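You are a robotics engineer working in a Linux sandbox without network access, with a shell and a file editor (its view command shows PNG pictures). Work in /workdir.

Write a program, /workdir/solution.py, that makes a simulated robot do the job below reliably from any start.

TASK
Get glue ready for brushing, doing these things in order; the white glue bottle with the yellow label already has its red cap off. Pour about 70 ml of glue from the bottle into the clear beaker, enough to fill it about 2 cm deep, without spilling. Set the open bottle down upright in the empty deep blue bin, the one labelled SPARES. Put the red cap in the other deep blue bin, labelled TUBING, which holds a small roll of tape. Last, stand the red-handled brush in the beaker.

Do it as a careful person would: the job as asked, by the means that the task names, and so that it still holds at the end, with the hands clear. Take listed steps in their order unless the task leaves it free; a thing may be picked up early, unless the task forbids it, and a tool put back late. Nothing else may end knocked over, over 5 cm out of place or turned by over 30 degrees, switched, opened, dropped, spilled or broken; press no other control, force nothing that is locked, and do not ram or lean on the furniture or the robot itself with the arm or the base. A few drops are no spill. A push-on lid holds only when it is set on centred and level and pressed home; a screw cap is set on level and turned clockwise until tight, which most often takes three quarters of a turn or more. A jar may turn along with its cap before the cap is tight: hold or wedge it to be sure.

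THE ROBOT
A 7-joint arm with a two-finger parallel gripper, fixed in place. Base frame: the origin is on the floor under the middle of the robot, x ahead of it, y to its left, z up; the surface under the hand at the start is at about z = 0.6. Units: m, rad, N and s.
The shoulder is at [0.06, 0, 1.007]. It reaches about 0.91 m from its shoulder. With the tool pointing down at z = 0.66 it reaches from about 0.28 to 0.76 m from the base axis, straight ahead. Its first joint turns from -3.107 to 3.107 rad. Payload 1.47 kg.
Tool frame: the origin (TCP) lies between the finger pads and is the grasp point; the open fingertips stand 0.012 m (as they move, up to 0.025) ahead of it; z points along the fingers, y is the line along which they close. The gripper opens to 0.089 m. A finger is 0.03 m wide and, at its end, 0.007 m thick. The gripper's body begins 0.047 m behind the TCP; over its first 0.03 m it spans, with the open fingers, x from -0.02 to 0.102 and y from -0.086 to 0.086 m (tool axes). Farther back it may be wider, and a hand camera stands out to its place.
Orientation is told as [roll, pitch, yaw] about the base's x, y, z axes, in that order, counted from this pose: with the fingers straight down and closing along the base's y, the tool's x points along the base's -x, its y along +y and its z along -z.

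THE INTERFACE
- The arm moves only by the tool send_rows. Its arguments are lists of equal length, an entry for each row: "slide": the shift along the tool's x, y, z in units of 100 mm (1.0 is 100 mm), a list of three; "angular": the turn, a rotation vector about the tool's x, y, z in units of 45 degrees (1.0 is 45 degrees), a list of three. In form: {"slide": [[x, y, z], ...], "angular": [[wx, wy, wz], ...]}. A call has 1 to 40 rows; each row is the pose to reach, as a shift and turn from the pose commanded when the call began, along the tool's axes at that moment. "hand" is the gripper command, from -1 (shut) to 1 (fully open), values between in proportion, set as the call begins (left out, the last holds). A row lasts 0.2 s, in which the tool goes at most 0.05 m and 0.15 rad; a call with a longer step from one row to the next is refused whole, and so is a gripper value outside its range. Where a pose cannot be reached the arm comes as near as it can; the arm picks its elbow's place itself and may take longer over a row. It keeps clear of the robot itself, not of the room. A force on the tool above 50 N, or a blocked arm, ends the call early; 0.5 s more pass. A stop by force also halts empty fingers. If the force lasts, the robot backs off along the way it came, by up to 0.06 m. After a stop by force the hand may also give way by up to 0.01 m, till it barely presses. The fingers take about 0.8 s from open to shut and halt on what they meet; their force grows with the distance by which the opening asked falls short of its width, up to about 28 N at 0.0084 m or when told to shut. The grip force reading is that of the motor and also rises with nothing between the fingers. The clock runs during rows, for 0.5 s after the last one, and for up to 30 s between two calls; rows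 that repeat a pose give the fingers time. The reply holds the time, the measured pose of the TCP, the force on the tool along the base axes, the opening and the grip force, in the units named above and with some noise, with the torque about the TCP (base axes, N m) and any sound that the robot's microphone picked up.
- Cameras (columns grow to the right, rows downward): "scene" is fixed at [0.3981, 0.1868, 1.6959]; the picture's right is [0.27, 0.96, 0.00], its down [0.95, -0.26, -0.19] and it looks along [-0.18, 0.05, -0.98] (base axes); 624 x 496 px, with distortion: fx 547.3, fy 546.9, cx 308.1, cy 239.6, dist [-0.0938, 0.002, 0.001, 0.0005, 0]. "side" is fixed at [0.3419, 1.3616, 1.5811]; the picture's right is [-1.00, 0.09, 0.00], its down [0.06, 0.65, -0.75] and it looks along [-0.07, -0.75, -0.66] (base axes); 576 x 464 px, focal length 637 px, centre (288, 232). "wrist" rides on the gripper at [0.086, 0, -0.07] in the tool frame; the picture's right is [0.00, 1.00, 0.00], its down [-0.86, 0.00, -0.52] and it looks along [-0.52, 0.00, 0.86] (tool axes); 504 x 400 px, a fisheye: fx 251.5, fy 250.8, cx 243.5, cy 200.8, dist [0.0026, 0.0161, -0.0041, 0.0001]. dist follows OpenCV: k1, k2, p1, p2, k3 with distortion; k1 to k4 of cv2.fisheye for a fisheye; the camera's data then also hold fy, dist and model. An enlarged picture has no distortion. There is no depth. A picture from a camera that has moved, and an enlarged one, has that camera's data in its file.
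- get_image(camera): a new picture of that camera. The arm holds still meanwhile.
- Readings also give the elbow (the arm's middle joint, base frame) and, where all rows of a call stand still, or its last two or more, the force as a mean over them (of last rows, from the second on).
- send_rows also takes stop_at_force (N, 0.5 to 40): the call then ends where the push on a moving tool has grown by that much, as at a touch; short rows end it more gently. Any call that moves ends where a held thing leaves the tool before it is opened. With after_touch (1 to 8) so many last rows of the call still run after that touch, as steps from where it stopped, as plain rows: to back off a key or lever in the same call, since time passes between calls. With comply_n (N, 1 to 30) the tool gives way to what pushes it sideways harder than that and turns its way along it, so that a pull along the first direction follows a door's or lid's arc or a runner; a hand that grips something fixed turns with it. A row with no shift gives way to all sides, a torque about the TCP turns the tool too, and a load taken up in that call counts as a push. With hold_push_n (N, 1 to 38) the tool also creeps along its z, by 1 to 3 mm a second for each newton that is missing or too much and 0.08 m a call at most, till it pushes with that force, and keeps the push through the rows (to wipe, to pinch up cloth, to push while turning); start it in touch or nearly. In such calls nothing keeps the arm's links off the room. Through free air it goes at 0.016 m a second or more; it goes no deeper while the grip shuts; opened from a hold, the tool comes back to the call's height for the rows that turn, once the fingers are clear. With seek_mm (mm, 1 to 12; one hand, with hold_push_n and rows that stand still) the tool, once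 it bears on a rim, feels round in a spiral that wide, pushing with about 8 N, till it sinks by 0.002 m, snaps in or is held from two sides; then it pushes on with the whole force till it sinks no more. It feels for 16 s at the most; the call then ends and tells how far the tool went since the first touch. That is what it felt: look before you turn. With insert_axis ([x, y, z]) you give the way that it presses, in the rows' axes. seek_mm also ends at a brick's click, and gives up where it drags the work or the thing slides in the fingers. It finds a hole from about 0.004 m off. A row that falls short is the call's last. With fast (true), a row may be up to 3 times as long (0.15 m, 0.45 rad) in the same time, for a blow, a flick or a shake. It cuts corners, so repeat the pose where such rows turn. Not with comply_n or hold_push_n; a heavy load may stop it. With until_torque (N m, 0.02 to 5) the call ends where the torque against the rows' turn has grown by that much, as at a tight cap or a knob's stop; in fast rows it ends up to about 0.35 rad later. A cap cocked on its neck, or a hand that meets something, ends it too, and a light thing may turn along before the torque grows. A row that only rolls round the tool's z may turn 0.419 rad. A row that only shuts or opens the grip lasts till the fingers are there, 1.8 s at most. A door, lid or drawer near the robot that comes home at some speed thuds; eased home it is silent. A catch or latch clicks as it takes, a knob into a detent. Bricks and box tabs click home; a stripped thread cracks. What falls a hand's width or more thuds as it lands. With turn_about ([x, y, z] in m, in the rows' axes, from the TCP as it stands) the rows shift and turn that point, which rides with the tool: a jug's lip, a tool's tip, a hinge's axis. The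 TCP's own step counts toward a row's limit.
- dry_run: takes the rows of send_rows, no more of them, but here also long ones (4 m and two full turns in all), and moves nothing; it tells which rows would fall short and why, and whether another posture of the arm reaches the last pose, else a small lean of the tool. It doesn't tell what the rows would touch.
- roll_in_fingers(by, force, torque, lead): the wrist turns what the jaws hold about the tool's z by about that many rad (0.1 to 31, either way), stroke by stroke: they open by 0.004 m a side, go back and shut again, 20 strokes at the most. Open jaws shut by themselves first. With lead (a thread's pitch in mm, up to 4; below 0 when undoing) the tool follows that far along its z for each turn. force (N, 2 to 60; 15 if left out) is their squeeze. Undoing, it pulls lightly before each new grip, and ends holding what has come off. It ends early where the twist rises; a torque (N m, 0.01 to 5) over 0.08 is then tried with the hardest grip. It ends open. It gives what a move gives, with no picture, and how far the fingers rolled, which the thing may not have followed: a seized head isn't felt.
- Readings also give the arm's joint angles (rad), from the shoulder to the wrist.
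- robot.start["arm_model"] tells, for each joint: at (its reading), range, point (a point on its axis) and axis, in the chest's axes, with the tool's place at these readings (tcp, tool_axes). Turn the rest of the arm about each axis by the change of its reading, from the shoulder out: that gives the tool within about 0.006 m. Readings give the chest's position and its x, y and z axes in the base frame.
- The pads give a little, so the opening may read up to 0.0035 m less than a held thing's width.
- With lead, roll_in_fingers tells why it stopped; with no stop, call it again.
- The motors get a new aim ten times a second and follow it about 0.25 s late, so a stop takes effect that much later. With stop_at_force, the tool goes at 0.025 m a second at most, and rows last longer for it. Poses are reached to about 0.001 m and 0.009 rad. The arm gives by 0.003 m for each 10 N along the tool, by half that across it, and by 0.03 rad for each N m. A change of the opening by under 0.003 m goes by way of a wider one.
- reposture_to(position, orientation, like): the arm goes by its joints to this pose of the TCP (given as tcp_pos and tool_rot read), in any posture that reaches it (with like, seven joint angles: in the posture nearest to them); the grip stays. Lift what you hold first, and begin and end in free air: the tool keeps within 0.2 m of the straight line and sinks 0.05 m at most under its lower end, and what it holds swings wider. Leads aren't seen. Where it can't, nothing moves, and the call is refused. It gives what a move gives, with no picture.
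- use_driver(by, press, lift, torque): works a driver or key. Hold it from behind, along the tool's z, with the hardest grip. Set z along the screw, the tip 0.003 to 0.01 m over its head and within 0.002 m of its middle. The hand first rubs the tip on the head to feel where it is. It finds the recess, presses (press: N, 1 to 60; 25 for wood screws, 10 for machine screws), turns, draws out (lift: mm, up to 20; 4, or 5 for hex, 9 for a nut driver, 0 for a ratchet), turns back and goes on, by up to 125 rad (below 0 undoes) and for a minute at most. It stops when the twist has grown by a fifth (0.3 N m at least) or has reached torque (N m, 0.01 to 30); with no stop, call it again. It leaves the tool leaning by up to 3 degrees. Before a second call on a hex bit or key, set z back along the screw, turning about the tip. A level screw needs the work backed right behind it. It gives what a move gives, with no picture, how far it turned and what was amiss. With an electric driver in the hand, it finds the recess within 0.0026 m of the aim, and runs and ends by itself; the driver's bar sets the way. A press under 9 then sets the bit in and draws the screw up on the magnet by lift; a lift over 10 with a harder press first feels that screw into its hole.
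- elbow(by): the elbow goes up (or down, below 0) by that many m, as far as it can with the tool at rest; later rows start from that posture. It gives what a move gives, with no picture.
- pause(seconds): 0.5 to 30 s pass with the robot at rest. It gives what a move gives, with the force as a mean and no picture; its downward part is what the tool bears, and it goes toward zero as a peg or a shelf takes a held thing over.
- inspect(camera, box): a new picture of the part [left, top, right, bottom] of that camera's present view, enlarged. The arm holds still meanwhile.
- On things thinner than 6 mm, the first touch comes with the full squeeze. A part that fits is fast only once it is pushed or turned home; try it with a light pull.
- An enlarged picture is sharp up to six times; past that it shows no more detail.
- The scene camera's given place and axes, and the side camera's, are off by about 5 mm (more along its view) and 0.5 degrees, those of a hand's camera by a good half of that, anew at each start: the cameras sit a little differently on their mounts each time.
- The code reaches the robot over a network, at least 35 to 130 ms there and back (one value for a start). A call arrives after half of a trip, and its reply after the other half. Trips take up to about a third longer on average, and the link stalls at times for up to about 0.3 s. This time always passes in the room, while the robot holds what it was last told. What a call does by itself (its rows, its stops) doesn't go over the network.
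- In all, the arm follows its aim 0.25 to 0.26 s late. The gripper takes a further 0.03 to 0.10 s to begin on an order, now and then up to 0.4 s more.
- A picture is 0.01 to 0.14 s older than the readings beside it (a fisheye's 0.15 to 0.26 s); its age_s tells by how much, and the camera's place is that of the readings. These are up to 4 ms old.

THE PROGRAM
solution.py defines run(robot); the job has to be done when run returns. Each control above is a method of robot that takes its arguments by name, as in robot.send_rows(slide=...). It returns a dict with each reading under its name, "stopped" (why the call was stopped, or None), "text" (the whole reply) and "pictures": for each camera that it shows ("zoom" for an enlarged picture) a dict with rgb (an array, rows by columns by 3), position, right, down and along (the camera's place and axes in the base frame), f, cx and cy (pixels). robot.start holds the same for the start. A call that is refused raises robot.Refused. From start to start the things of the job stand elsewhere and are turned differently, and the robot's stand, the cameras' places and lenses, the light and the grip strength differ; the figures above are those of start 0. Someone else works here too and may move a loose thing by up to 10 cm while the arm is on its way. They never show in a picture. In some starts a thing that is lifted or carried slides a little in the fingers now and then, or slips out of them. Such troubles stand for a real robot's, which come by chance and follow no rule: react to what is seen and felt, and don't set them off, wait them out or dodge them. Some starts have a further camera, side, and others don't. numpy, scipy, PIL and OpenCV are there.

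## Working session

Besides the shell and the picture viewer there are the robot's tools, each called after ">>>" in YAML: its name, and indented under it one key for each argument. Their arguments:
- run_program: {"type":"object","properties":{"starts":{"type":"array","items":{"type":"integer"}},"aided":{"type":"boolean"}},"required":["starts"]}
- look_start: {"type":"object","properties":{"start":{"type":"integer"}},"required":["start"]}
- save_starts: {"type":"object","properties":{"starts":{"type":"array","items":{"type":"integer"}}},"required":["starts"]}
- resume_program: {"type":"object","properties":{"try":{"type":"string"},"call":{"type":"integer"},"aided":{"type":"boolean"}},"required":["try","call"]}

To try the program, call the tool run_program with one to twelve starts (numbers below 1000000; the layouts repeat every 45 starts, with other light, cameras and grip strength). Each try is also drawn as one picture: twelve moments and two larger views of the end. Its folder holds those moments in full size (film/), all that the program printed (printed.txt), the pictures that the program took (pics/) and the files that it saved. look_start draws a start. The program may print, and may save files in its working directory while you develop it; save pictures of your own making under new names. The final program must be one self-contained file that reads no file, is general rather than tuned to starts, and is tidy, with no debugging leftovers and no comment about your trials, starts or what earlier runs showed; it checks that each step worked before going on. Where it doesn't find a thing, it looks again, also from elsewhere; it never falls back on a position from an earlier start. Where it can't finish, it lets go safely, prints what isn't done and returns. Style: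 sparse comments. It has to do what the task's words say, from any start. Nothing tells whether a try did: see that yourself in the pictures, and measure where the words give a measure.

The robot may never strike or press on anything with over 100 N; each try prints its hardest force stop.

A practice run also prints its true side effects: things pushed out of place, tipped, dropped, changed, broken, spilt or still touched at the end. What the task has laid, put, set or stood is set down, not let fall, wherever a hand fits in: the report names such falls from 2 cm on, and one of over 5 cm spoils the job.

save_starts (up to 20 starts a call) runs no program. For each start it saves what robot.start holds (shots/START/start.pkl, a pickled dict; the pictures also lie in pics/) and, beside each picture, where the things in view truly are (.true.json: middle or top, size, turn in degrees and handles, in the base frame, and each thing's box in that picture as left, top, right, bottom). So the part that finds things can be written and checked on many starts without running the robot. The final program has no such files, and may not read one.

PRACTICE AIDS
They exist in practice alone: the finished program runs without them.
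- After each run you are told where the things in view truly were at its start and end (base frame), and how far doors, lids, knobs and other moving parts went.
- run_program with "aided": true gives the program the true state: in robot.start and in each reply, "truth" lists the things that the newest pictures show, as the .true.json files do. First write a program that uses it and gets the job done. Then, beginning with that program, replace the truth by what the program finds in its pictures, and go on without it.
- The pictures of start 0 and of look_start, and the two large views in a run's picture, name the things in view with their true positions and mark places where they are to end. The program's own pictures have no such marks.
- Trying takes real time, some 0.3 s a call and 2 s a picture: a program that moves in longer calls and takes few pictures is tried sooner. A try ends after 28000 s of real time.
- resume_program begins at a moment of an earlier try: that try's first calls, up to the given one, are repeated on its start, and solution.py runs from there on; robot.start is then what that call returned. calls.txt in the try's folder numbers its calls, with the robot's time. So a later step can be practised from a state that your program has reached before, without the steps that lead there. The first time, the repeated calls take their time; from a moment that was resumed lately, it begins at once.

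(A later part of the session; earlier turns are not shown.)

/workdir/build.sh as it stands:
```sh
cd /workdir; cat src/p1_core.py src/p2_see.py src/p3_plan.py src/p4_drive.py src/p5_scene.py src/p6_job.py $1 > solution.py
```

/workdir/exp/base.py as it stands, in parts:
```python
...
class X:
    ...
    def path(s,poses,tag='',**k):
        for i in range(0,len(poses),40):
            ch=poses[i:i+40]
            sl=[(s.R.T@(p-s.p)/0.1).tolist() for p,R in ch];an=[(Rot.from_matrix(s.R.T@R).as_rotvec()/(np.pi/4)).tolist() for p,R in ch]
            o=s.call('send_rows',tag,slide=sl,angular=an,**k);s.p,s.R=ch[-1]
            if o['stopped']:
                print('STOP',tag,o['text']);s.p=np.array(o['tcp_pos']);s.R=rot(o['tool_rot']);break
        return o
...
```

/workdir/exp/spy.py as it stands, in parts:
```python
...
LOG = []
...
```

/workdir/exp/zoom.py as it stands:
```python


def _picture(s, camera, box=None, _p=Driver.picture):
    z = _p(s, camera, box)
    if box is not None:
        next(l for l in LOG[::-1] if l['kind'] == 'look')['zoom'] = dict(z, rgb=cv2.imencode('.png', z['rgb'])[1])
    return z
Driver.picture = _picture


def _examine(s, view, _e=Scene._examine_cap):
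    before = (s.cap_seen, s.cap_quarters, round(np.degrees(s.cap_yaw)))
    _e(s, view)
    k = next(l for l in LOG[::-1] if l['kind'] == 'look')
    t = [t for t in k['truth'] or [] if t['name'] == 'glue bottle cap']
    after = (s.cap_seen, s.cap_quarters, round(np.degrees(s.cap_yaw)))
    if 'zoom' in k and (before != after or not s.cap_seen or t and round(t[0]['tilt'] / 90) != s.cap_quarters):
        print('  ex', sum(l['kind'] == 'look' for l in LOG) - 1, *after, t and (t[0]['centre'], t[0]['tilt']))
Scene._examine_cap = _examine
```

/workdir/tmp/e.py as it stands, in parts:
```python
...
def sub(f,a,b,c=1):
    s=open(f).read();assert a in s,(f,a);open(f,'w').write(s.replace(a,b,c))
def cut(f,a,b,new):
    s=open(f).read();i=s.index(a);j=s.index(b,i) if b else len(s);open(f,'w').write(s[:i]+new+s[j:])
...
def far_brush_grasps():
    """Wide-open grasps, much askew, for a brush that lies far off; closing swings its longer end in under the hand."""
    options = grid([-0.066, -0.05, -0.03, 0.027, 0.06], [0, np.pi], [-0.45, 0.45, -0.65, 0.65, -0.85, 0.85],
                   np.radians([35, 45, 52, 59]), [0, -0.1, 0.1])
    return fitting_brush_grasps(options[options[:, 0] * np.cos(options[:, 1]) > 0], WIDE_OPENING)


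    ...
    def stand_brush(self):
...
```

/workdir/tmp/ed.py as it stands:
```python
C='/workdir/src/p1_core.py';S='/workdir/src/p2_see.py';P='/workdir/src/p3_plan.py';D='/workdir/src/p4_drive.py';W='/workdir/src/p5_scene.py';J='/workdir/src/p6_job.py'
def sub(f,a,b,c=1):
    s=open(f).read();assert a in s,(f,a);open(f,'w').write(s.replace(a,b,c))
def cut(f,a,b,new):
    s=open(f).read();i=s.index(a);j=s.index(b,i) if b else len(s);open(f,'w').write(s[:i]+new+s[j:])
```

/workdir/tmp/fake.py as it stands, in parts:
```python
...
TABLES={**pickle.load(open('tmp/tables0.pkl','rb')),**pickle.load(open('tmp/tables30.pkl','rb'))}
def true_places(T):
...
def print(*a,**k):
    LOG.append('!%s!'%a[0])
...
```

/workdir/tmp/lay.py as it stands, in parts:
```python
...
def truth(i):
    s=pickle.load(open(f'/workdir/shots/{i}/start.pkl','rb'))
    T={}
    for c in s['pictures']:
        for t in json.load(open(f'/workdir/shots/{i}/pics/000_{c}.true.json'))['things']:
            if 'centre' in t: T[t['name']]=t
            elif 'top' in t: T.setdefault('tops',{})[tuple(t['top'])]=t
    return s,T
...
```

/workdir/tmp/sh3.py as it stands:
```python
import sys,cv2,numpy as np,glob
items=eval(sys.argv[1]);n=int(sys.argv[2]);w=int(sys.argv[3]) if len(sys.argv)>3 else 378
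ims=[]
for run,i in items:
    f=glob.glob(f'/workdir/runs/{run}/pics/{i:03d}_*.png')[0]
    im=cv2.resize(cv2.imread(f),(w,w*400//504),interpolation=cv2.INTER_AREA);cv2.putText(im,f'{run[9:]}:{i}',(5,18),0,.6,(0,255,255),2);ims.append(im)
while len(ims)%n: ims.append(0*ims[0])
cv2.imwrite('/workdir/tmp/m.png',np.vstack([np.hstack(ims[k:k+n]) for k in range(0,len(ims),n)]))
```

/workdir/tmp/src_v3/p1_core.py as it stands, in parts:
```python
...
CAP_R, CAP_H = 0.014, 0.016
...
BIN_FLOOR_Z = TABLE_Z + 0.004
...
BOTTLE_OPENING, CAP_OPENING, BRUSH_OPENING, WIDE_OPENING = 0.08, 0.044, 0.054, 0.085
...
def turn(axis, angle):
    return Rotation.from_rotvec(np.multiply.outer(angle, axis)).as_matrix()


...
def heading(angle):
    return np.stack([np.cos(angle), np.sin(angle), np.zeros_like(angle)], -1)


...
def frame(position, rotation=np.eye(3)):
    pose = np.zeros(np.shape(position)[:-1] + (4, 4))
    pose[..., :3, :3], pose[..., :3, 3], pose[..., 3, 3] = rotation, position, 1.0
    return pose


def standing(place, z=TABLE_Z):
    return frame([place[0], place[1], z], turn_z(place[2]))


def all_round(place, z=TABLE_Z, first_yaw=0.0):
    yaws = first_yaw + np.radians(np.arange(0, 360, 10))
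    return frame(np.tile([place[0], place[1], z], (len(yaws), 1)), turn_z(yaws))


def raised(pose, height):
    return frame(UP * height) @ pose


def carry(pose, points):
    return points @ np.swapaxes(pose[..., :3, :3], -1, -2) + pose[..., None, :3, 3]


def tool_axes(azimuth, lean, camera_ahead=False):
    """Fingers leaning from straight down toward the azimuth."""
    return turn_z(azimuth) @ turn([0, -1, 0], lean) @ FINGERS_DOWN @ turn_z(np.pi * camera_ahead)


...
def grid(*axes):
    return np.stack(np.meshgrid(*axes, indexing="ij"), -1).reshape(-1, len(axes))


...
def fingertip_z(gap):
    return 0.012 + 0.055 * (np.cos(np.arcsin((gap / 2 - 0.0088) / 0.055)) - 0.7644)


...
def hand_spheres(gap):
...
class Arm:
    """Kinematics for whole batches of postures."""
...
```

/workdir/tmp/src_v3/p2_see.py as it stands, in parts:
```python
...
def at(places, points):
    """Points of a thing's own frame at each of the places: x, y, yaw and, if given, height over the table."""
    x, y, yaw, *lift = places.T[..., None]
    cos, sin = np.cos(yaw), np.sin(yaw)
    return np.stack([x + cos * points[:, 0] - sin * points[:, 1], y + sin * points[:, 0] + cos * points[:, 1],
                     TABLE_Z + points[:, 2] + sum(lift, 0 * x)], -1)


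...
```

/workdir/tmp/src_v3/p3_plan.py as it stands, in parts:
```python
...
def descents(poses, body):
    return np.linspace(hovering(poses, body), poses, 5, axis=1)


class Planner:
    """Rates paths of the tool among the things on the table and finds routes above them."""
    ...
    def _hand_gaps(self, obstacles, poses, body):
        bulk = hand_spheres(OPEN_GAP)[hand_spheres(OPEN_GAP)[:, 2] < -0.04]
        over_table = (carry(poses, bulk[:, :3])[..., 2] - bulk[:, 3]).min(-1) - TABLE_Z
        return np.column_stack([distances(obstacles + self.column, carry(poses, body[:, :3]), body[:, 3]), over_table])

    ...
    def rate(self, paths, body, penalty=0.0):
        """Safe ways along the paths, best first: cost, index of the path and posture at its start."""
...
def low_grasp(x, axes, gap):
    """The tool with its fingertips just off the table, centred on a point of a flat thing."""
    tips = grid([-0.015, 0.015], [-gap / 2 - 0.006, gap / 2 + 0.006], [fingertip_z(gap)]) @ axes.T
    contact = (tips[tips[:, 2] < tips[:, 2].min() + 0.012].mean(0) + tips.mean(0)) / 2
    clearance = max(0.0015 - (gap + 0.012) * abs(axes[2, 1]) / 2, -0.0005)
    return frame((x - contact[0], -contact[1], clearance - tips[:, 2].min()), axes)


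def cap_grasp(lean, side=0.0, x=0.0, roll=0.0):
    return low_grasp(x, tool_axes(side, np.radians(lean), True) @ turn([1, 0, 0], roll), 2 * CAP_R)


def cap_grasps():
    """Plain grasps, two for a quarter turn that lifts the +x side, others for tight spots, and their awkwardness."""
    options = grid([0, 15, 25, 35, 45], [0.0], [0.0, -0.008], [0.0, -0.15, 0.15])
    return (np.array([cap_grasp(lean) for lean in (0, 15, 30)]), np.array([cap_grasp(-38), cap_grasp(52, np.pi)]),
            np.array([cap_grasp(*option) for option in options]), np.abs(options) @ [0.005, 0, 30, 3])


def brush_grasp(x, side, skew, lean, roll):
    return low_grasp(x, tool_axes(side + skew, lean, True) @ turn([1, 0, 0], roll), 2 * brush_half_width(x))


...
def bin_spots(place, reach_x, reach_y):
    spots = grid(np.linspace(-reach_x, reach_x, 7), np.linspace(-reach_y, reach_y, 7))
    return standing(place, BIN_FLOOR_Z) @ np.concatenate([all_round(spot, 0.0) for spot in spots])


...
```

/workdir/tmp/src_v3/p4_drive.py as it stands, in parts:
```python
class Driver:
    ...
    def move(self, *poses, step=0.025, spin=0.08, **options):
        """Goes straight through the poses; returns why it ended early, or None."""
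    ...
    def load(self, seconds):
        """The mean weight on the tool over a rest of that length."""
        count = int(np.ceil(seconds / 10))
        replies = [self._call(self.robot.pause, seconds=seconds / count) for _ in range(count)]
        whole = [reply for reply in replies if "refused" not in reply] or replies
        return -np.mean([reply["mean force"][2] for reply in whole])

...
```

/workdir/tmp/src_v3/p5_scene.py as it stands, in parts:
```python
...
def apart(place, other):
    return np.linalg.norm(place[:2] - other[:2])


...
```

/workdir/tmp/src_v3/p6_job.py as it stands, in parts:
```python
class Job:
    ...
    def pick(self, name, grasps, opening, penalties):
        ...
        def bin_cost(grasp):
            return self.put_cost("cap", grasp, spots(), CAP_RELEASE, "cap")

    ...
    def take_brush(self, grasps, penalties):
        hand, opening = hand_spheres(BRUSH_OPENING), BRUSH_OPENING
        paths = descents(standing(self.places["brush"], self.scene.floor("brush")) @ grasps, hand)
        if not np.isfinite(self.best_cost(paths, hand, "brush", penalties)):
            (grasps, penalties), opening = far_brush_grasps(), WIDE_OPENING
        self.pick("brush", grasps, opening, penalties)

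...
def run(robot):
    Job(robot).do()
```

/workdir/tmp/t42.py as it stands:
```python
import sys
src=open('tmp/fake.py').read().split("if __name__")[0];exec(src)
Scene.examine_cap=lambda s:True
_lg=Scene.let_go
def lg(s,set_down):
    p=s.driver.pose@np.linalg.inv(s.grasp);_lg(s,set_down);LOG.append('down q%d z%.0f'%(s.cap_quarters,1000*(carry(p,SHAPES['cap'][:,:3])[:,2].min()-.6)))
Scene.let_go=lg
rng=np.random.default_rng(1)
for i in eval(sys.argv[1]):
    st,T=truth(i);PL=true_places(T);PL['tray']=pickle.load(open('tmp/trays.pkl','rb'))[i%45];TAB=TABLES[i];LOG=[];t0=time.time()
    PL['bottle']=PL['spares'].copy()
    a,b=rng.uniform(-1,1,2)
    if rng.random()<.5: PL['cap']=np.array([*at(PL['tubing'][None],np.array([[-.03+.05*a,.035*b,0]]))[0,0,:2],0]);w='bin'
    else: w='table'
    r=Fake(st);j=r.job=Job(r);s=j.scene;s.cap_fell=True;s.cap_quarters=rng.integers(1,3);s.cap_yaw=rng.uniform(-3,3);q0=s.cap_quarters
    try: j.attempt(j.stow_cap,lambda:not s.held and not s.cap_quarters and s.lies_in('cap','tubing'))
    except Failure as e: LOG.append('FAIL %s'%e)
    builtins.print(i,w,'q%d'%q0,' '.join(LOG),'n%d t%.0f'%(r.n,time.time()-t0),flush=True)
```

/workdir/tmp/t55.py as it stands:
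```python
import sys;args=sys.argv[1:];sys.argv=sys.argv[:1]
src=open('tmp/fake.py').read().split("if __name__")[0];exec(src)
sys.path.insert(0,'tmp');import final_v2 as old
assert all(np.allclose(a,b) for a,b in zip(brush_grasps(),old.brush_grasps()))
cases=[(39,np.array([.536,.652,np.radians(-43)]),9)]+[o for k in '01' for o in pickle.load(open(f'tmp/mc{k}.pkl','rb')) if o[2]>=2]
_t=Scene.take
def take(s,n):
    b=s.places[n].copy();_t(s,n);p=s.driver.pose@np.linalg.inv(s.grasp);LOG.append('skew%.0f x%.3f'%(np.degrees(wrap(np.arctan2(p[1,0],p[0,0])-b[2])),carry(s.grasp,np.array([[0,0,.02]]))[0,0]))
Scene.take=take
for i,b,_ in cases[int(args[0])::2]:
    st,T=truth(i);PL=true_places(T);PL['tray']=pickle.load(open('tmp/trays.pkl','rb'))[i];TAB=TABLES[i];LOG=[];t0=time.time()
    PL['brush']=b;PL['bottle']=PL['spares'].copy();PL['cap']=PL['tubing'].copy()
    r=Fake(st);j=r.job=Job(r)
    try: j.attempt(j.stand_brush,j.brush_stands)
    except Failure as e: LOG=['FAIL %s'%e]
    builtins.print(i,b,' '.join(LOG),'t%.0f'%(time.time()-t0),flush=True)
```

>>> run_program:
  starts: [136,137,138,139,140,141,142,143,144,145,146,147]

```text
start 136: the program ran to its end; ended at 532 s after 223 calls; force stops 0; side effects: none; picture: runs/031_start136/film.png
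truly, at the start (base frame, m): glue bottle middle [0.398, 0.35, 0.666], turned 158.0 degrees; lab beaker middle [0.592, 0.361, 0.647], turned -20.0 degrees; shelf bin top [0.334, 0.561, 0.604], turned -150.0 degrees; glue bottle cap middle [0.412, 0.154, 0.608], turned -135.0 degrees; shelf bin top [0.212, 0.406, 0.604], turned -135.0 degrees; glue brush middle [0.616, 0.538, 0.606], turned -141.0 degrees
truly, at the end (base frame, m): glue bottle middle [0.322, 0.585, 0.67], turned 38.0 degrees; lab beaker middle [0.592, 0.361, 0.647], turned -20.0 degrees; shelf bin top [0.334, 0.561, 0.604], turned -150.0 degrees; glue bottle cap middle [0.209, 0.371, 0.612], turned 150.0 degrees; shelf bin top [0.212, 0.406, 0.604], turned -135.0 degrees; glue brush middle [0.604, 0.374, 0.678], turned -131.0 degrees; spares bin middle [0.334, 0.561, 0.662], turned -150.0 degrees; spanner middle [0.503, 0.683, 0.608], turned -47.0 degrees; blue parts bin middle [0.491, 0.692, 0.637], turned -124.0 degrees; tubing bin middle [0.212, 0.406, 0.662], turned -135.0 degrees
Poured 69 ml by weight.
Trying again: something has moved at the brush.
All four steps are done.

start 137: the program ran to its end; ended at 411 s after 189 calls; force stops 0; side effects: none; picture: runs/031_start137/film.png
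truly, at the start (base frame, m): glue bottle middle [0.487, 0.22, 0.666], turned -74.0 degrees; lab beaker middle [0.455, 0.535, 0.647], turned 169.0 degrees; shelf bin top [0.222, 0.566, 0.604], turned -135.0 degrees; glue bottle cap middle [0.302, 0.193, 0.608], turned -135.0 degrees; shelf bin top [0.102, 0.445, 0.604], turned -135.0 degrees; glue brush middle [0.625, 0.44, 0.606], turned -85.0 degrees
truly, at the end (base frame, m): glue bottle middle [0.22, 0.569, 0.67], turned 32.0 degrees; lab beaker middle [0.455, 0.535, 0.647], turned 169.0 degrees; shelf bin top [0.222, 0.566, 0.604], turned -135.0 degrees; glue bottle cap middle [0.099, 0.407, 0.612], turned 70.0 degrees; shelf bin top [0.102, 0.445, 0.604], turned -135.0 degrees; glue brush middle [0.445, 0.55, 0.678], turned -60.0 degrees; blue parts bin middle [0.38, 0.731, 0.637], turned -124.0 degrees; spares bin middle [0.222, 0.566, 0.662], turned -135.0 degrees; spanner middle [0.393, 0.722, 0.608], turned -47.0 degrees; tubing bin middle [0.102, 0.445, 0.662], turned -135.0 degrees
Poured 72 ml by weight.
All four steps are done.

start 138: the program ran to its end; ended at 371 s after 173 calls; force stops 0; side effects: none; picture: runs/031_start138/film.png
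truly, at the start (base frame, m): glue bottle middle [0.379, 0.192, 0.666], turned -152.0 degrees; lab beaker middle [0.567, 0.641, 0.647], turned 5.0 degrees; shelf bin top [0.221, 0.643, 0.604], turned 50.0 degrees; glue bottle cap middle [0.332, 0.233, 0.608], turned -135.0 degrees; shelf bin top [0.132, 0.486, 0.604], turned -135.0 degrees; glue brush middle [0.625, 0.44, 0.606], turned 29.0 degrees
truly, at the end (base frame, m): glue bottle middle [0.257, 0.626, 0.67], turned 127.0 degrees; lab beaker middle [0.567, 0.641, 0.647], turned 5.0 degrees; shelf bin top [0.221, 0.643, 0.604], turned 50.0 degrees; glue bottle cap middle [0.13, 0.45, 0.612], turned -50.0 degrees; shelf bin top [0.132, 0.486, 0.604], turned -135.0 degrees; glue brush middle [0.567, 0.624, 0.678], turned 87.0 degrees; blue parts bin middle [0.411, 0.772, 0.637], turned -124.0 degrees; spanner middle [0.423, 0.762, 0.608], turned -47.0 degrees; spares bin middle [0.221, 0.643, 0.662], turned 50.0 degrees
Poured 72 ml by weight.
Trying again: something has moved at the brush.
All four steps are done.

start 139: the program ran to its end; ended at 528 s after 223 calls; force stops 0; side effects: none; picture: runs/031_start139/film.png
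truly, at the start (base frame, m): glue bottle middle [0.123, 0.352, 0.666], turned 112.0 degrees; lab beaker middle [0.348, 0.263, 0.647], turned -109.0 degrees; shelf bin top [0.162, 0.626, 0.604], turned -135.0 degrees; glue bottle cap middle [0.242, 0.253, 0.608], turned -135.0 degrees; shelf bin top [0.042, 0.506, 0.604], turned -135.0 degrees; glue brush middle [0.517, 0.459, 0.606], turned 74.0 degrees; tubing bin middle [0.042, 0.506, 0.662], turned -135.0 degrees; spares bin middle [0.162, 0.626, 0.662], turned -135.0 degrees
truly, at the end (base frame, m): glue bottle middle [0.153, 0.651, 0.67], turned 21.0 degrees; lab beaker middle [0.348, 0.263, 0.647], turned -109.0 degrees; shelf bin top [0.162, 0.626, 0.604], turned -135.0 degrees; glue bottle cap middle [0.04, 0.468, 0.612], turned -58.0 degrees; shelf bin top [0.042, 0.506, 0.604], turned -135.0 degrees; glue brush middle [0.345, 0.279, 0.678], turned -76.0 degrees
Trying again: the bottle slipped out of the fingers.
Poured 67 ml by weight.
All four steps are done.

start 140: the program ran to its end; ended at 424 s after 193 calls; force stops 0; side effects: none; picture: runs/031_start140/film.png
truly, at the start (base frame, m): glue bottle middle [0.264, 0.357, 0.666], turned 5.0 degrees; lab beaker middle [0.473, 0.443, 0.647], turned 129.0 degrees; shelf bin top [0.277, 0.617, 0.604], turned 28.0 degrees; glue bottle cap middle [0.293, 0.273, 0.608], turned -135.0 degrees; shelf bin top [0.093, 0.525, 0.604], turned -135.0 degrees; glue brush middle [0.581, 0.516, 0.606], turned -21.0 degrees; tubing bin middle [0.093, 0.525, 0.662], turned -135.0 degrees
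truly, at the end (base frame, m): glue bottle middle [0.279, 0.616, 0.67], turned 93.0 degrees; lab beaker middle [0.473, 0.444, 0.647], turned 129.0 degrees; shelf bin top [0.277, 0.617, 0.604], turned 28.0 degrees; glue bottle cap middle [0.091, 0.49, 0.612], turned 110.0 degrees; shelf bin top [0.093, 0.525, 0.604], turned -135.0 degrees; glue brush middle [0.463, 0.459, 0.678], turned -56.0 degrees; spares bin middle [0.277, 0.617, 0.662], turned 28.0 degrees
Poured 73 ml by weight.
Trying again: something has moved at the brush.
All four steps are done.

start 141: the program ran to its end; ended at 646 s after 240 calls; force stops 0; side effects: none; picture: runs/031_start141/film.png
truly, at the start (base frame, m): glue bottle middle [0.357, 0.465, 0.666], turned -147.0 degrees; lab beaker middle [0.51, 0.452, 0.647], turned 169.0 degrees; shelf bin top [0.27, 0.622, 0.604], turned 42.0 degrees; glue bottle cap middle [0.33, 0.236, 0.608], turned -135.0 degrees; shelf bin top [0.13, 0.488, 0.604], turned -135.0 degrees; glue brush middle [0.444, 0.556, 0.606], turned -135.0 degrees
truly, at the end (base frame, m): glue bottle middle [0.285, 0.61, 0.67], turned 125.0 degrees; lab beaker middle [0.51, 0.452, 0.647], turned 169.0 degrees; shelf bin top [0.27, 0.622, 0.604], turned 42.0 degrees; glue bottle cap middle [0.129, 0.451, 0.612], turned -59.0 degrees; shelf bin top [0.13, 0.488, 0.604], turned -135.0 degrees; glue brush middle [0.503, 0.468, 0.678], turned -71.0 degrees; spares bin middle [0.27, 0.622, 0.662], turned 42.0 degrees; spanner middle [0.421, 0.765, 0.608], turned -47.0 degrees; blue parts bin middle [0.409, 0.774, 0.637], turned -124.0 degrees; tubing bin middle [0.13, 0.488, 0.662], turned -135.0 degrees
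Poured 79 ml by weight.
Trying again: the brush slipped out of the fingers.
All four steps are done.

start 142: the program ran to its end; ended at 356 s after 148 calls; force stops 0; side effects: none; picture: runs/031_start142/film.png
truly, at the start (base frame, m): glue bottle middle [0.333, -0.114, 0.666], turned -166.0 degrees; lab beaker middle [0.518, 0.063, 0.647], turned 58.0 degrees; shelf bin top [0.529, 0.309, 0.604], turned -170.0 degrees; glue bottle cap middle [0.3, -0.029, 0.608], turned 180.0 degrees; shelf bin top [0.337, 0.291, 0.604], turned 180.0 degrees; glue brush middle [0.689, -0.035, 0.606], turned 10.0 degrees; tubing bin middle [0.337, 0.291, 0.662], turned 180.0 degrees; insulating tape middle [0.337, 0.351, 0.613], turned 180.0 degrees; spares bin middle [0.529, 0.309, 0.662], turned -170.0 degrees; maroon dust sheet middle [0.247, 0.501, 0.67]
truly, at the end (base frame, m): glue bottle middle [0.531, 0.31, 0.67], turned 173.0 degrees; lab beaker middle [0.518, 0.063, 0.647], turned 58.0 degrees; shelf bin top [0.529, 0.309, 0.604], turned -170.0 degrees; glue bottle cap middle [0.3, 0.266, 0.612], turned 101.0 degrees; shelf bin top [0.337, 0.291, 0.604], turned 180.0 degrees; glue brush middle [0.524, 0.081, 0.678], turned -109.0 degrees; spares bin middle [0.529, 0.309, 0.662], turned -170.0 degrees; tubing bin middle [0.337, 0.291, 0.662], turned 180.0 degrees; blue parts bin middle [0.736, 0.296, 0.637], turned -169.0 degrees; spanner middle [0.738, 0.281, 0.608], turned -92.0 degrees; insulating tape middle [0.337, 0.351, 0.613], turned 180.0 degrees
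Poured 67 ml by weight.
All four steps are done.

start 143: the program ran to its end; ended at 349 s after 138 calls; force stops 0; side effects: none; picture: runs/031_start143/film.png
truly, at the start (base frame, m): glue bottle middle [0.426, 0.219, 0.666], turned -11.0 degrees; lab beaker middle [0.37, 0.341, 0.647], turned -125.0 degrees; shelf bin top [0.207, 0.581, 0.604], turned -135.0 degrees; glue bottle cap middle [0.287, 0.208, 0.608], turned -135.0 degrees; shelf bin top [0.087, 0.46, 0.604], turned -135.0 degrees; glue brush middle [0.598, 0.415, 0.606], turned 82.0 degrees; tubing bin middle [0.087, 0.46, 0.662], turned -135.0 degrees; insulating tape middle [0.045, 0.503, 0.613], turned -135.0 degrees; spares bin middle [0.207, 0.581, 0.662], turned -135.0 degrees; maroon dust sheet middle [-0.109, 0.529, 0.67]
truly, at the end (base frame, m): glue bottle middle [0.199, 0.605, 0.67], turned 96.0 degrees; lab beaker middle [0.37, 0.341, 0.647], turned -125.0 degrees; shelf bin top [0.207, 0.581, 0.604], turned -135.0 degrees; glue bottle cap middle [0.076, 0.416, 0.612], turned -33.0 degrees; shelf bin top [0.087, 0.46, 0.604], turned -135.0 degrees; glue brush middle [0.38, 0.326, 0.678], turned 127.0 degrees; spares bin middle [0.207, 0.581, 0.662], turned -135.0 degrees; tubing bin middle [0.087, 0.46, 0.662], turned -135.0 degrees
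Poured 70 ml by weight.
All four steps are done.

start 144: the program ran to its end; ended at 514 s after 214 calls; force stops 0; side effects: none; picture: runs/031_start144/film.png
truly, at the start (base frame, m): glue bottle middle [0.23, 0.256, 0.666], turned 39.0 degrees; lab beaker middle [0.345, 0.371, 0.647], turned 16.0 degrees; shelf bin top [0.194, 0.573, 0.604], turned -132.0 degrees; glue bottle cap middle [0.265, 0.166, 0.608], turned -135.0 degrees; shelf bin top [0.065, 0.419, 0.604], turned -135.0 degrees; glue brush middle [0.553, 0.539, 0.606], turned -54.0 degrees
truly, at the end (base frame, m): glue bottle middle [0.189, 0.565, 0.67], turned 74.0 degrees; lab beaker middle [0.346, 0.371, 0.647], turned 16.0 degrees; glue bottle cap middle [0.059, 0.377, 0.612], turned -160.0 degrees; shelf bin top [0.065, 0.419, 0.604], turned -135.0 degrees; glue brush middle [0.356, 0.357, 0.678], turned 121.0 degrees; spares bin middle [0.194, 0.573, 0.662], turned -132.0 degrees; tubing bin middle [0.065, 0.419, 0.662], turned -135.0 degrees; blue parts bin middle [0.344, 0.704, 0.637], turned -124.0 degrees; spanner middle [0.356, 0.695, 0.608], turned -47.0 degrees; insulating tape middle [0.023, 0.461, 0.613], turned -135.0 degrees
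Poured 71 ml by weight.
All four steps are done.

start 145: the program ran to its end; ended at 367 s after 166 calls; force stops 0; side effects: none; picture: runs/031_start145/film.png
truly, at the start (base frame, m): glue bottle middle [0.443, 0.473, 0.666], turned 158.0 degrees; lab beaker middle [0.337, 0.532, 0.647], turned -131.0 degrees; shelf bin top [0.165, 0.644, 0.604], turned 54.0 degrees; glue bottle cap middle [0.252, 0.243, 0.608], turned -135.0 degrees; shelf bin top [0.052, 0.495, 0.604], turned -135.0 degrees; glue brush middle [0.569, 0.501, 0.606], turned 116.0 degrees; maroon dust sheet middle [-0.18, 0.599, 0.67]; tubing bin middle [0.052, 0.495, 0.662], turned -135.0 degrees; insulating tape middle [0.01, 0.537, 0.613], turned -135.0 degrees; spares bin middle [0.165, 0.644, 0.662], turned 54.0 degrees
truly, at the end (base frame, m): glue bottle middle [0.191, 0.638, 0.67], turned 81.0 degrees; lab beaker middle [0.337, 0.532, 0.647], turned -131.0 degrees; shelf bin top [0.165, 0.644, 0.604], turned 54.0 degrees; glue bottle cap middle [0.042, 0.451, 0.612], turned -39.0 degrees; glue brush middle [0.349, 0.52, 0.678], turned 139.0 degrees; spares bin middle [0.165, 0.644, 0.662], turned 54.0 degrees; blue parts bin middle [0.331, 0.781, 0.637], turned -124.0 degrees; spanner middle [0.343, 0.772, 0.608], turned -47.0 degrees; tubing bin middle [0.052, 0.495, 0.662], turned -135.0 degrees; insulating tape middle [0.01, 0.537, 0.613], turned -135.0 degrees
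Poured 64 ml by weight.
All four steps are done.

start 146: the program ran to its end; ended at 363 s after 155 calls; force stops 0; side effects: none; picture: runs/031_start146/film.png
truly, at the start (base frame, m): glue bottle middle [0.426, 0.188, 0.666], turned -111.0 degrees; lab beaker middle [0.234, 0.323, 0.647], turned 56.0 degrees; shelf bin top [0.254, 0.582, 0.604], turned 62.0 degrees; glue bottle cap middle [0.305, 0.19, 0.608], turned -135.0 degrees; shelf bin top [0.105, 0.443, 0.604], turned -135.0 degrees; glue brush middle [0.581, 0.426, 0.606], turned -14.0 degrees; tubing bin middle [0.105, 0.443, 0.662], turned -135.0 degrees
truly, at the end (base frame, m): glue bottle middle [0.276, 0.572, 0.67], turned 11.0 degrees; lab beaker middle [0.235, 0.323, 0.647], turned 56.0 degrees; shelf bin top [0.254, 0.582, 0.604], turned 62.0 degrees; glue bottle cap middle [0.094, 0.399, 0.612], turned -30.0 degrees; shelf bin top [0.105, 0.443, 0.604], turned -135.0 degrees; glue brush middle [0.219, 0.329, 0.678], turned -16.0 degrees; tubing bin middle [0.105, 0.443, 0.662], turned -135.0 degrees; spares bin middle [0.254, 0.582, 0.662], turned 62.0 degrees; insulating tape middle [0.062, 0.485, 0.613], turned -135.0 degrees
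Poured 69 ml by weight.
Trying again: something has moved at the brush.
All four steps are done.

start 147: the program ran to its end; ended at 379 s after 199 calls; force stops 0; side effects: none; picture: runs/031_start147/film.png
truly, at the start (base frame, m): glue bottle middle [0.343, -0.085, 0.666], turned -52.0 degrees; lab beaker middle [0.318, 0.127, 0.647], turned 103.0 degrees; shelf bin top [0.507, 0.364, 0.604], turned 180.0 degrees; glue bottle cap middle [0.3, 0.044, 0.608], turned 180.0 degrees; shelf bin top [0.337, 0.364, 0.604], turned 180.0 degrees; glue brush middle [0.786, -0.091, 0.606], turned 54.0 degrees
truly, at the end (base frame, m): glue bottle middle [0.538, 0.342, 0.67], turned 57.0 degrees; lab beaker middle [0.318, 0.127, 0.647], turned 103.0 degrees; shelf bin top [0.507, 0.364, 0.604], turned 180.0 degrees; glue bottle cap middle [0.349, 0.376, 0.612], turned 178.0 degrees; shelf bin top [0.337, 0.364, 0.604], turned 180.0 degrees; glue brush middle [0.311, 0.144, 0.678], turned -67.0 degrees; tubing bin middle [0.337, 0.364, 0.662], turned 180.0 degrees; spares bin middle [0.507, 0.364, 0.662], turned 180.0 degrees; insulating tape middle [0.337, 0.424, 0.613], turned 180.0 degrees
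Poured 67 ml by weight.
Trying again: the cap slipped out of the fingers.
Trying again: there is no safe way to the cap.
Trying again: there is no safe way to the cap.
Trying again: there is no safe way to the cap.
Trying again: there is no safe way to the cap.
All four steps are done.
```

```bash
cd /workdir && ls runs/031_start147/pics | grep png | sed 's/.png//' | tr '\n' ' '; z=$(ls runs/031_start147/pics | grep 'zoom.png' | head -1 | cut -c1-3); python3 - <<EOF
import glob,os,subprocess
fs=sorted(os.path.basename(f) for f in glob.glob('/workdir/runs/031_start147/pics/*.png'))
k=[i for i,f in enumerate(fs) if 'zoom' in f][0]
idx=[int(f[:3]) for f in fs[k-6:k+1]]+[int(fs[-1][:3])]
subprocess.run(['python3','tmp/sh3.py',str([('031_start147',i) for i in idx]),'4','378'])
EOF
```

```text
000_scene 000_side 000_wrist 001_scene 002_wrist 003_wrist 004_scene 008_wrist 009_scene 011_wrist 012_scene 014_wrist 015_scene 019_wrist 023_wrist 027_wrist 029_wrist 031_wrist 047_wrist 051_wrist 054_wrist 092_wrist 102_wrist 107_wrist 110_wrist 111_wrist 112_scene 115_wrist 116_scene 118_wrist 119_scene 126_wrist 130_wrist 133_wrist 135_wrist 137_wrist 140_wrist 142_wrist 143_zoom 145_scene 151_wrist 152_scene 154_wrist 155_scene 157_wrist 158_scene 160_wrist 161_zoom 162_scene 165_wrist 166_scene 168_wrist 169_scene 171_wrist 172_zoom 173_scene 175_wrist 176_zoom 177_scene 179_wrist 180_zoom 181_scene 185_wrist 188_wrist 192_wrist 194_wrist 196_wrist 210_wrist 211_zoom 213_wrist 214_zoom 217_wrist 218_zoom 225_wrist 226_zoom 
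```

View /workdir/tmp/m.png

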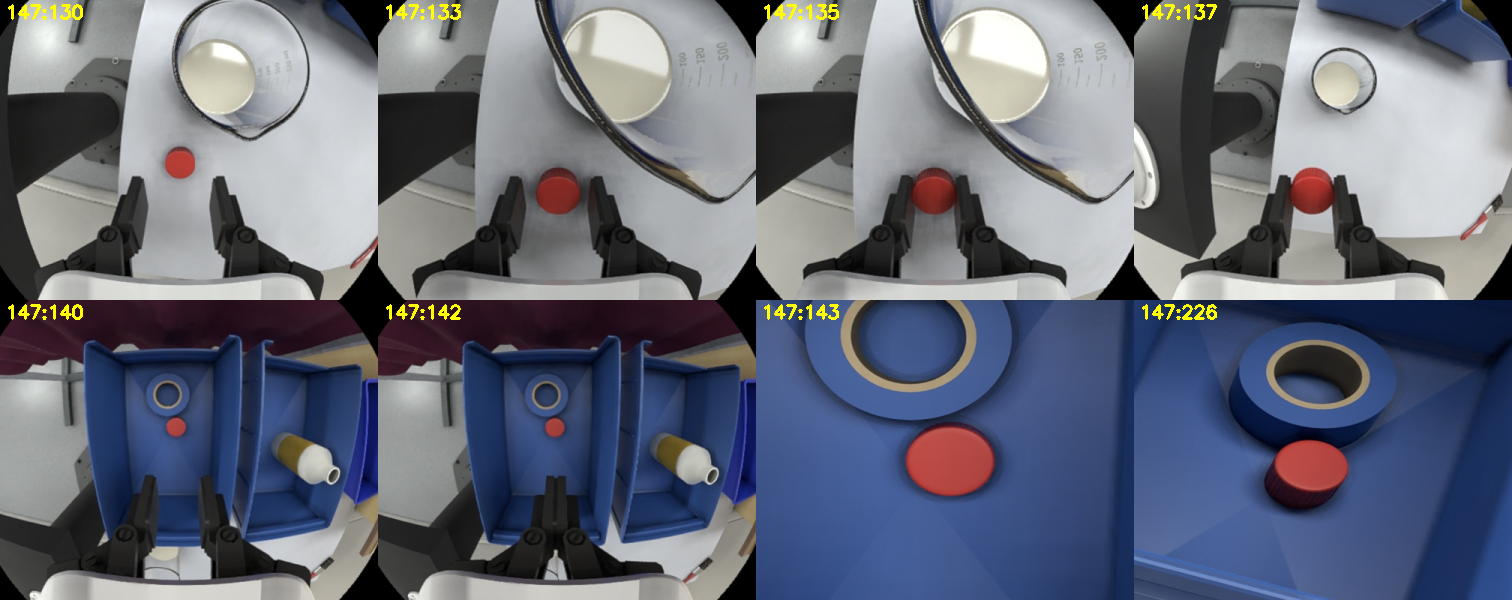

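```bash
cd /workdir && cat > tmp/t57.py <<'EOF'
import sys;args=sys.argv[1:];sys.argv=sys.argv[:1]
src=open('tmp/fake.py').read().split("if __name__")[0];exec(src);print=builtins.print
i=int(args[0]);st,T=truth(i);PL=true_places(T);PL['tray']=pickle.load(open('tmp/trays.pkl','rb'))[i];TAB=TABLES[i]
PL['bottle']=PL['spares'].copy();del PL['cap'];arm=Arm(st)
if np.dot(heading(PL['tubing'][2]),heading(TAB[2]+np.pi/2))>0: PL['tubing'][2]+=np.pi
PL['tape']=PL['tubing']-0.06*heading(PL['tubing'][2]);pl=Planner(arm,TAB,PL)
print(i,'tape',PL['tape'],'bin',PL['tubing'])
cg=cap_grasps();G=np.concatenate([cg[0],cg[2]])
G2=np.array([cap_grasp(*o) for o in grid([0,10,20,30,40],[0.],[-0.011,0.0,0.011],[0,-.12,.12,-.25,.25])])
G3=np.array([raised(low_grasp(0,tool_axes(0,np.radians(l),True)@turn([1,0,0],r),0.0),CAP_H) for l,r in product([0,15,30],[0,-.25,.25,-.5,.5])])
def ok(b,G,op):
    body=hand_spheres(op);P=(all_round(b)[:,None]@G).reshape(-1,4,4)
    P=P[pl._hand_gaps(pl.furniture+pl.things,P,body).min(1)>0.004][:150]
    return len(P) and bool(pl.rate(descents(P,body),body))
for y in np.linspace(0.056,-0.056,9):
    row=''
    for x in np.linspace(-0.095,0.098,15):
        b=at(PL['tubing'][None],np.array([[x,y,0]]))[0,0]
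        row+=' ' if apart(b,PL['tape'])<0.045 else '.' if ok(b,G,CAP_OPENING) else '2' if ok(b,G2,0.038) else '3' if ok(b,G3,0.0) else '#'
    print(row,flush=True)
EOF
(OMP_NUM_THREADS=1 python3 tmp/t57.py 12 > tmp/o1.txt 2>&1 & OMP_NUM_THREADS=1 python3 tmp/t57.py 30 > tmp/o2.txt 2>&1; wait); cat tmp/o1.txt tmp/o2.txt; cat exp/drop.py
```

```text
12 tape [0.34 0.42 4.71] bin [0.34 0.36 4.71]
############3##
#3  33222222223
      32222222#
      2.......2
      2......2#
      2.......2
      22.....23
##  32.......23
######2.....2##
30 tape [ 0.06  0.49 -0.79] bin [ 0.1   0.44 -0.79]
###############
#3  33222222233
      322222223
      2.......2
      22222...#
      2.......2
      2......23
#3  33.......33
######......2##


ROUNDS = 'tbb'


def run(robot):
    job = Job(Spy(robot)); s = job.scene; rng = np.random.default_rng(int(robot.start['tcp_pos'][0] * 1e4) % 1000)
    try:
        job.survey()
        for n, where in enumerate(ROUNDS):
            class Got(Exception): pass
            def put(target, *a, _p=Job.put):
                if target == 'tubing': raise Got
                _p(job, target, *a)
            job.put = put
            try: job.attempt(job.stow_cap, lambda: False)
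            except Got: pass
            del job.put
            if where == 't':
                spots = handy_spots(s.table); spots = spots[rng.permutation(len(spots))[:200]]
                far = np.min([np.linalg.norm(spots[:, :2, 3] - p[:2], axis=1) for m, p in s.places.items()], 0)
                mid = np.linalg.norm(spots[:, :2, 3] - carry(standing(s.table), np.array([[.3, .22, 0]]))[0, :2], axis=1)
                pen = 10 * mid - 10 * np.minimum(far, .12) + 2
                goals = raised(spots @ frame([0, 0, 0], turn([0, 1, 0], rng.choice([-1, 1]) * rng.uniform(.2, .7))) @ s.grasp, rng.uniform(.03, .08))
            else:
                spots = bin_spots(s.places['tubing'], 0.075, 0.036); pen = 0.0
                goals = spots @ s.grasp
            i = job.travel(descents(goals, job.body(CAP_RELEASE)), job.body(CAP_RELEASE), None, pen)
            goal = goals[i]
            if where == 'b':
                goal = raised(spots[i] @ frame([0, 0, 0], turn([0, 1, 0], rng.choice([-1, 1]) * rng.uniform(.1, .35))) @ s.grasp, rng.uniform(.11, .17))
            job.driver.move(goal, stop_at_force=5); job.driver.grip(0.04); s.let_go(False); job.driver.load(1); job.rise()
            print('DROPPED', n, where)
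        job.attempt(job.stow_cap, partial(job.is_in, 'cap', 'tubing'))
    except Failure as f:
        print('FAILED', f)
    finally:
        pickle.dump(LOG, open('log.pkl', 'wb'))
```

```bash
cd /workdir && cat tmp/ed.py > tmp/e.py && cat >> tmp/e.py <<'EOF'
cut(P, 'def cap_grasps():', 'def brush_grasp(', '''def cap_grasps():
    """Plain grasps, and two for a quarter turn that lifts the +x side."""
    return np.array([cap_grasp(lean) for lean in (0, 15, 30)]), np.array([cap_grasp(-38), cap_grasp(52, np.pi)])


def tight_cap_grasps():
    """Grasps for a cap close to other things, in which both pads still meet its side, and their awkwardness."""
    options = grid([0, 10, 20, 30, 42], [0.0], [0.0, -0.006, 0.006, -0.011, 0.011], [0.0, -0.12, 0.12, -0.22, 0.22])
    grasps = np.array([cap_grasp(*option) for option in options])
    x, _, z = carry(np.linalg.inv(grasps), grid([-0.002, 0.002], [-CAP_R, CAP_R], [CAP_H - 0.003])).T
    meet = ((abs(x) < 0.015) & (z < fingertip_z(2 * CAP_R))).all(0)
    return grasps[meet], np.abs(options[meet]) @ [0.005, 0, 40, 3]


''')
sub(C, 'BOTTLE_OPENING, CAP_OPENING, BRUSH_OPENING, WIDE_OPENING = 0.08, 0.044, 0.054, 0.085\n',
       'BOTTLE_OPENING, CAP_OPENING, BRUSH_OPENING = 0.08, 0.044, 0.054\nNARROW_OPENING, WIDE_OPENING = 0.038, 0.085\n')
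cut(J, '    def take_brush(', '    def stand_brush(', '')
sub(J, '''            self.take_brush(np.concatenate([direct, awkward]), np.append(costs, costs.min() + 1 + awkwardness))
''', '''            penalties = np.append(costs, costs.min() + 1 + awkwardness)
            try:
                self.pick("brush", np.concatenate([direct, awkward]), penalties, BRUSH_OPENING)
            except NoWay:
                self.pick("brush", *far_brush_grasps(), WIDE_OPENING)
''')
sub(J, 'def pick(self, name, grasps, opening, penalties):', 'def pick(self, name, grasps, penalties, opening):')
sub(J, 'self.pick("bottle", grasps, BOTTLE_OPENING, penalties)', 'self.pick("bottle", grasps, penalties, BOTTLE_OPENING)')
sub(J, 'plain, turning, awkward, awkwardness = cap_grasps()', 'plain, turning = cap_grasps()')
cut(J, '''                direct, costs = turning, np.zeros''', '''        if not scene.cap_quarters and''', '''                grasps, costs = turning, np.zeros((len(all_round((0, 0))), len(turning)))
                costs[1:] = np.inf if scene.cap_quarters == 1 else 0.0
            else:
                grasps, costs = plain, [bin_cost(grasp) + 0.08 * k for k, grasp in enumerate(plain)]
            try:
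                self.pick("cap", grasps, costs, CAP_OPENING)
            except NoWay:
                self.pick("cap", *tight_cap_grasps(), NARROW_OPENING)
''')
sub(J, '''            print("All four steps are done.")
''', '''            print("Not done: setting down the cap, which fell into its bin and stays there." if self.scene.cap_fell
                  else "All four steps are done.")
''')
EOF
python3 tmp/e.py && python3 - <<'EOF'
s=open('/workdir/tmp/t57.py').read()
s=s.replace("cg=cap_grasps();G=np.concatenate([cg[0],cg[2]])","G=cap_grasps()[0]")
i=s.index("G2=np.array");j=s.index("G3=");s=s[:i]+"G2=tight_cap_grasps()[0];print(len(G2))\n"+s[j:]
open('/workdir/tmp/t57.py','w').write(s)
EOF
(OMP_NUM_THREADS=1 python3 tmp/t57.py 12 > tmp/o1.txt 2>&1 & (OMP_NUM_THREADS=1 python3 tmp/t55.py 0; OMP_NUM_THREADS=1 python3 tmp/t42.py '[16,3]') > tmp/o2.txt 2>&1; wait); cat tmp/o1.txt; cut -c1-330 tmp/o2.txt
```

```text
12 tape [0.34 0.42 4.71] bin [0.34 0.36 4.71]
101
############3##
#3  33333333333
      32222223#
      22222222#
      2......2#
      222222223
      22...2233
##  32......233
#####22222222##
39 [ 0.54  0.65 -0.75] None(127,95,0.90) [0] brus(5,31,0.18) brush L-52 skew-49 x-0.058 tabl(32,51,0.48) [2] brus(48,75,0.77) brush L24 skew0 x-0.053 [2] beak(93,131,0.69) t4
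10 [0.59 0.6  2.35] None(141,106,0.83) [0] [2] brus(32,37,0.20) brush L-52 skew49 x-0.072 tabl(29,41,0.45) [2] brus(48,137,0.81) brush L24 skew0 x-0.053 beak(69,128,0.63) t3
26 [ 0.6   0.61 -2.75] FAIL there is no safe way to the brush t2
26 [ 0.63  0.5  -2.6 ] FAIL there is no safe way to the brush t2
15 [ 0.65  0.53 -0.67] None(141,69,0.50) [0] brus(20,34,0.16) brush L-45 skew-49 x-0.048 [2] tabl(37,84,0.26) [2] brus(31,82,0.27) brush L16 skew0 x-0.059 beak(118,101,0.45) t3
16 bin q2 None(157,77,0.45) [0] cap(11,53,0.26) cap L180 tabl(69,103,0.32) down q2 z0 [2] cap(32,64,0.33) cap L-128 [2] tabl(19,136,0.73) down q1 z1 cap(21,80,0.22) cap L52 [2] tabl(20,77,0.37) down q0 z1 cap(38,124,0.43) cap L-0 tubi(8,58,0.29) down q0 z1 n78 t5
3 bin q2 None(141,68,0.48) [0] cap(7,85,0.63) cap L180 tabl(62,122,0.87) down q2 z1 cap(32,143,0.33) cap L-128 [2] tabl(19,80,0.94) down q1 z1 [2] cap(32,103,0.38) cap L-38 tabl(13,144,0.71) down q0 z1 cap(71,117,0.43) cap L-0 tubi(8,86,0.57) down q0 z0 n79 t7
```

```bash
cd /workdir && python3 - <<'EOF'
s=open('exp/drop.py').read()
s=s.replace("ROUNDS = 'tbb'","""ROUNDS = 'bbb'
def _pick(s, name, grasps, penalties, opening, _p=Job.pick):
    loc = carry(np.linalg.inv(standing(s.places['tubing'])), s.places[name][None] * [1, 1, 0])[0, :2]; n = len(LOG); q = s.scene.cap_quarters
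    try: _p(s, name, grasps, penalties, opening)
    except NoWay:
        if opening == NARROW_OPENING and not getattr(s, 'said', 0): s.said = 1; print('  noway', (loc * 1000).round(), 'q', q)
        raise
    if opening == NARROW_OPENING:
        R = s.driver.pose
        print('  tight', (loc * 1000).round(), 'q', q, 'lean %.0f roll %.2f gap %.3f F %.1f' % (np.degrees(np.arcsin(R[2, 0])), R[2, 1], s.driver.gap,
              max(np.linalg.norm(l['reply']['force']) for l in LOG[n:] if l['kind'] == 'call' and 'force' in l['reply'])))
Job.pick = _pick""")
s=s.replace("""spots = bin_spots(s.places['tubing'], 0.075, 0.036); pen = 0.0
                goals = spots @ s.grasp""","""spots = standing(s.places['tubing'], BIN_FLOOR_Z) @ all_round((rng.uniform(-.015, .085), rng.uniform(-.035, .035)), 0.0); pen = 0.0
                goals = raised(spots @ frame([0, 0, 0], turn([0, 1, 0], rng.choice([-1, 1]) * rng.uniform(0, .25))) @ s.grasp, 0.125)""")
i=s.index("            if where == 'b':");j=s.index("            job.driver.move(goal")
s=s[:i]+s[j:]
open('exp/drop2.py','w').write(s)
EOF
bash build.sh "exp/spy.py exp/zoom.py exp/drop2.py"
```

```text
(no output)
```

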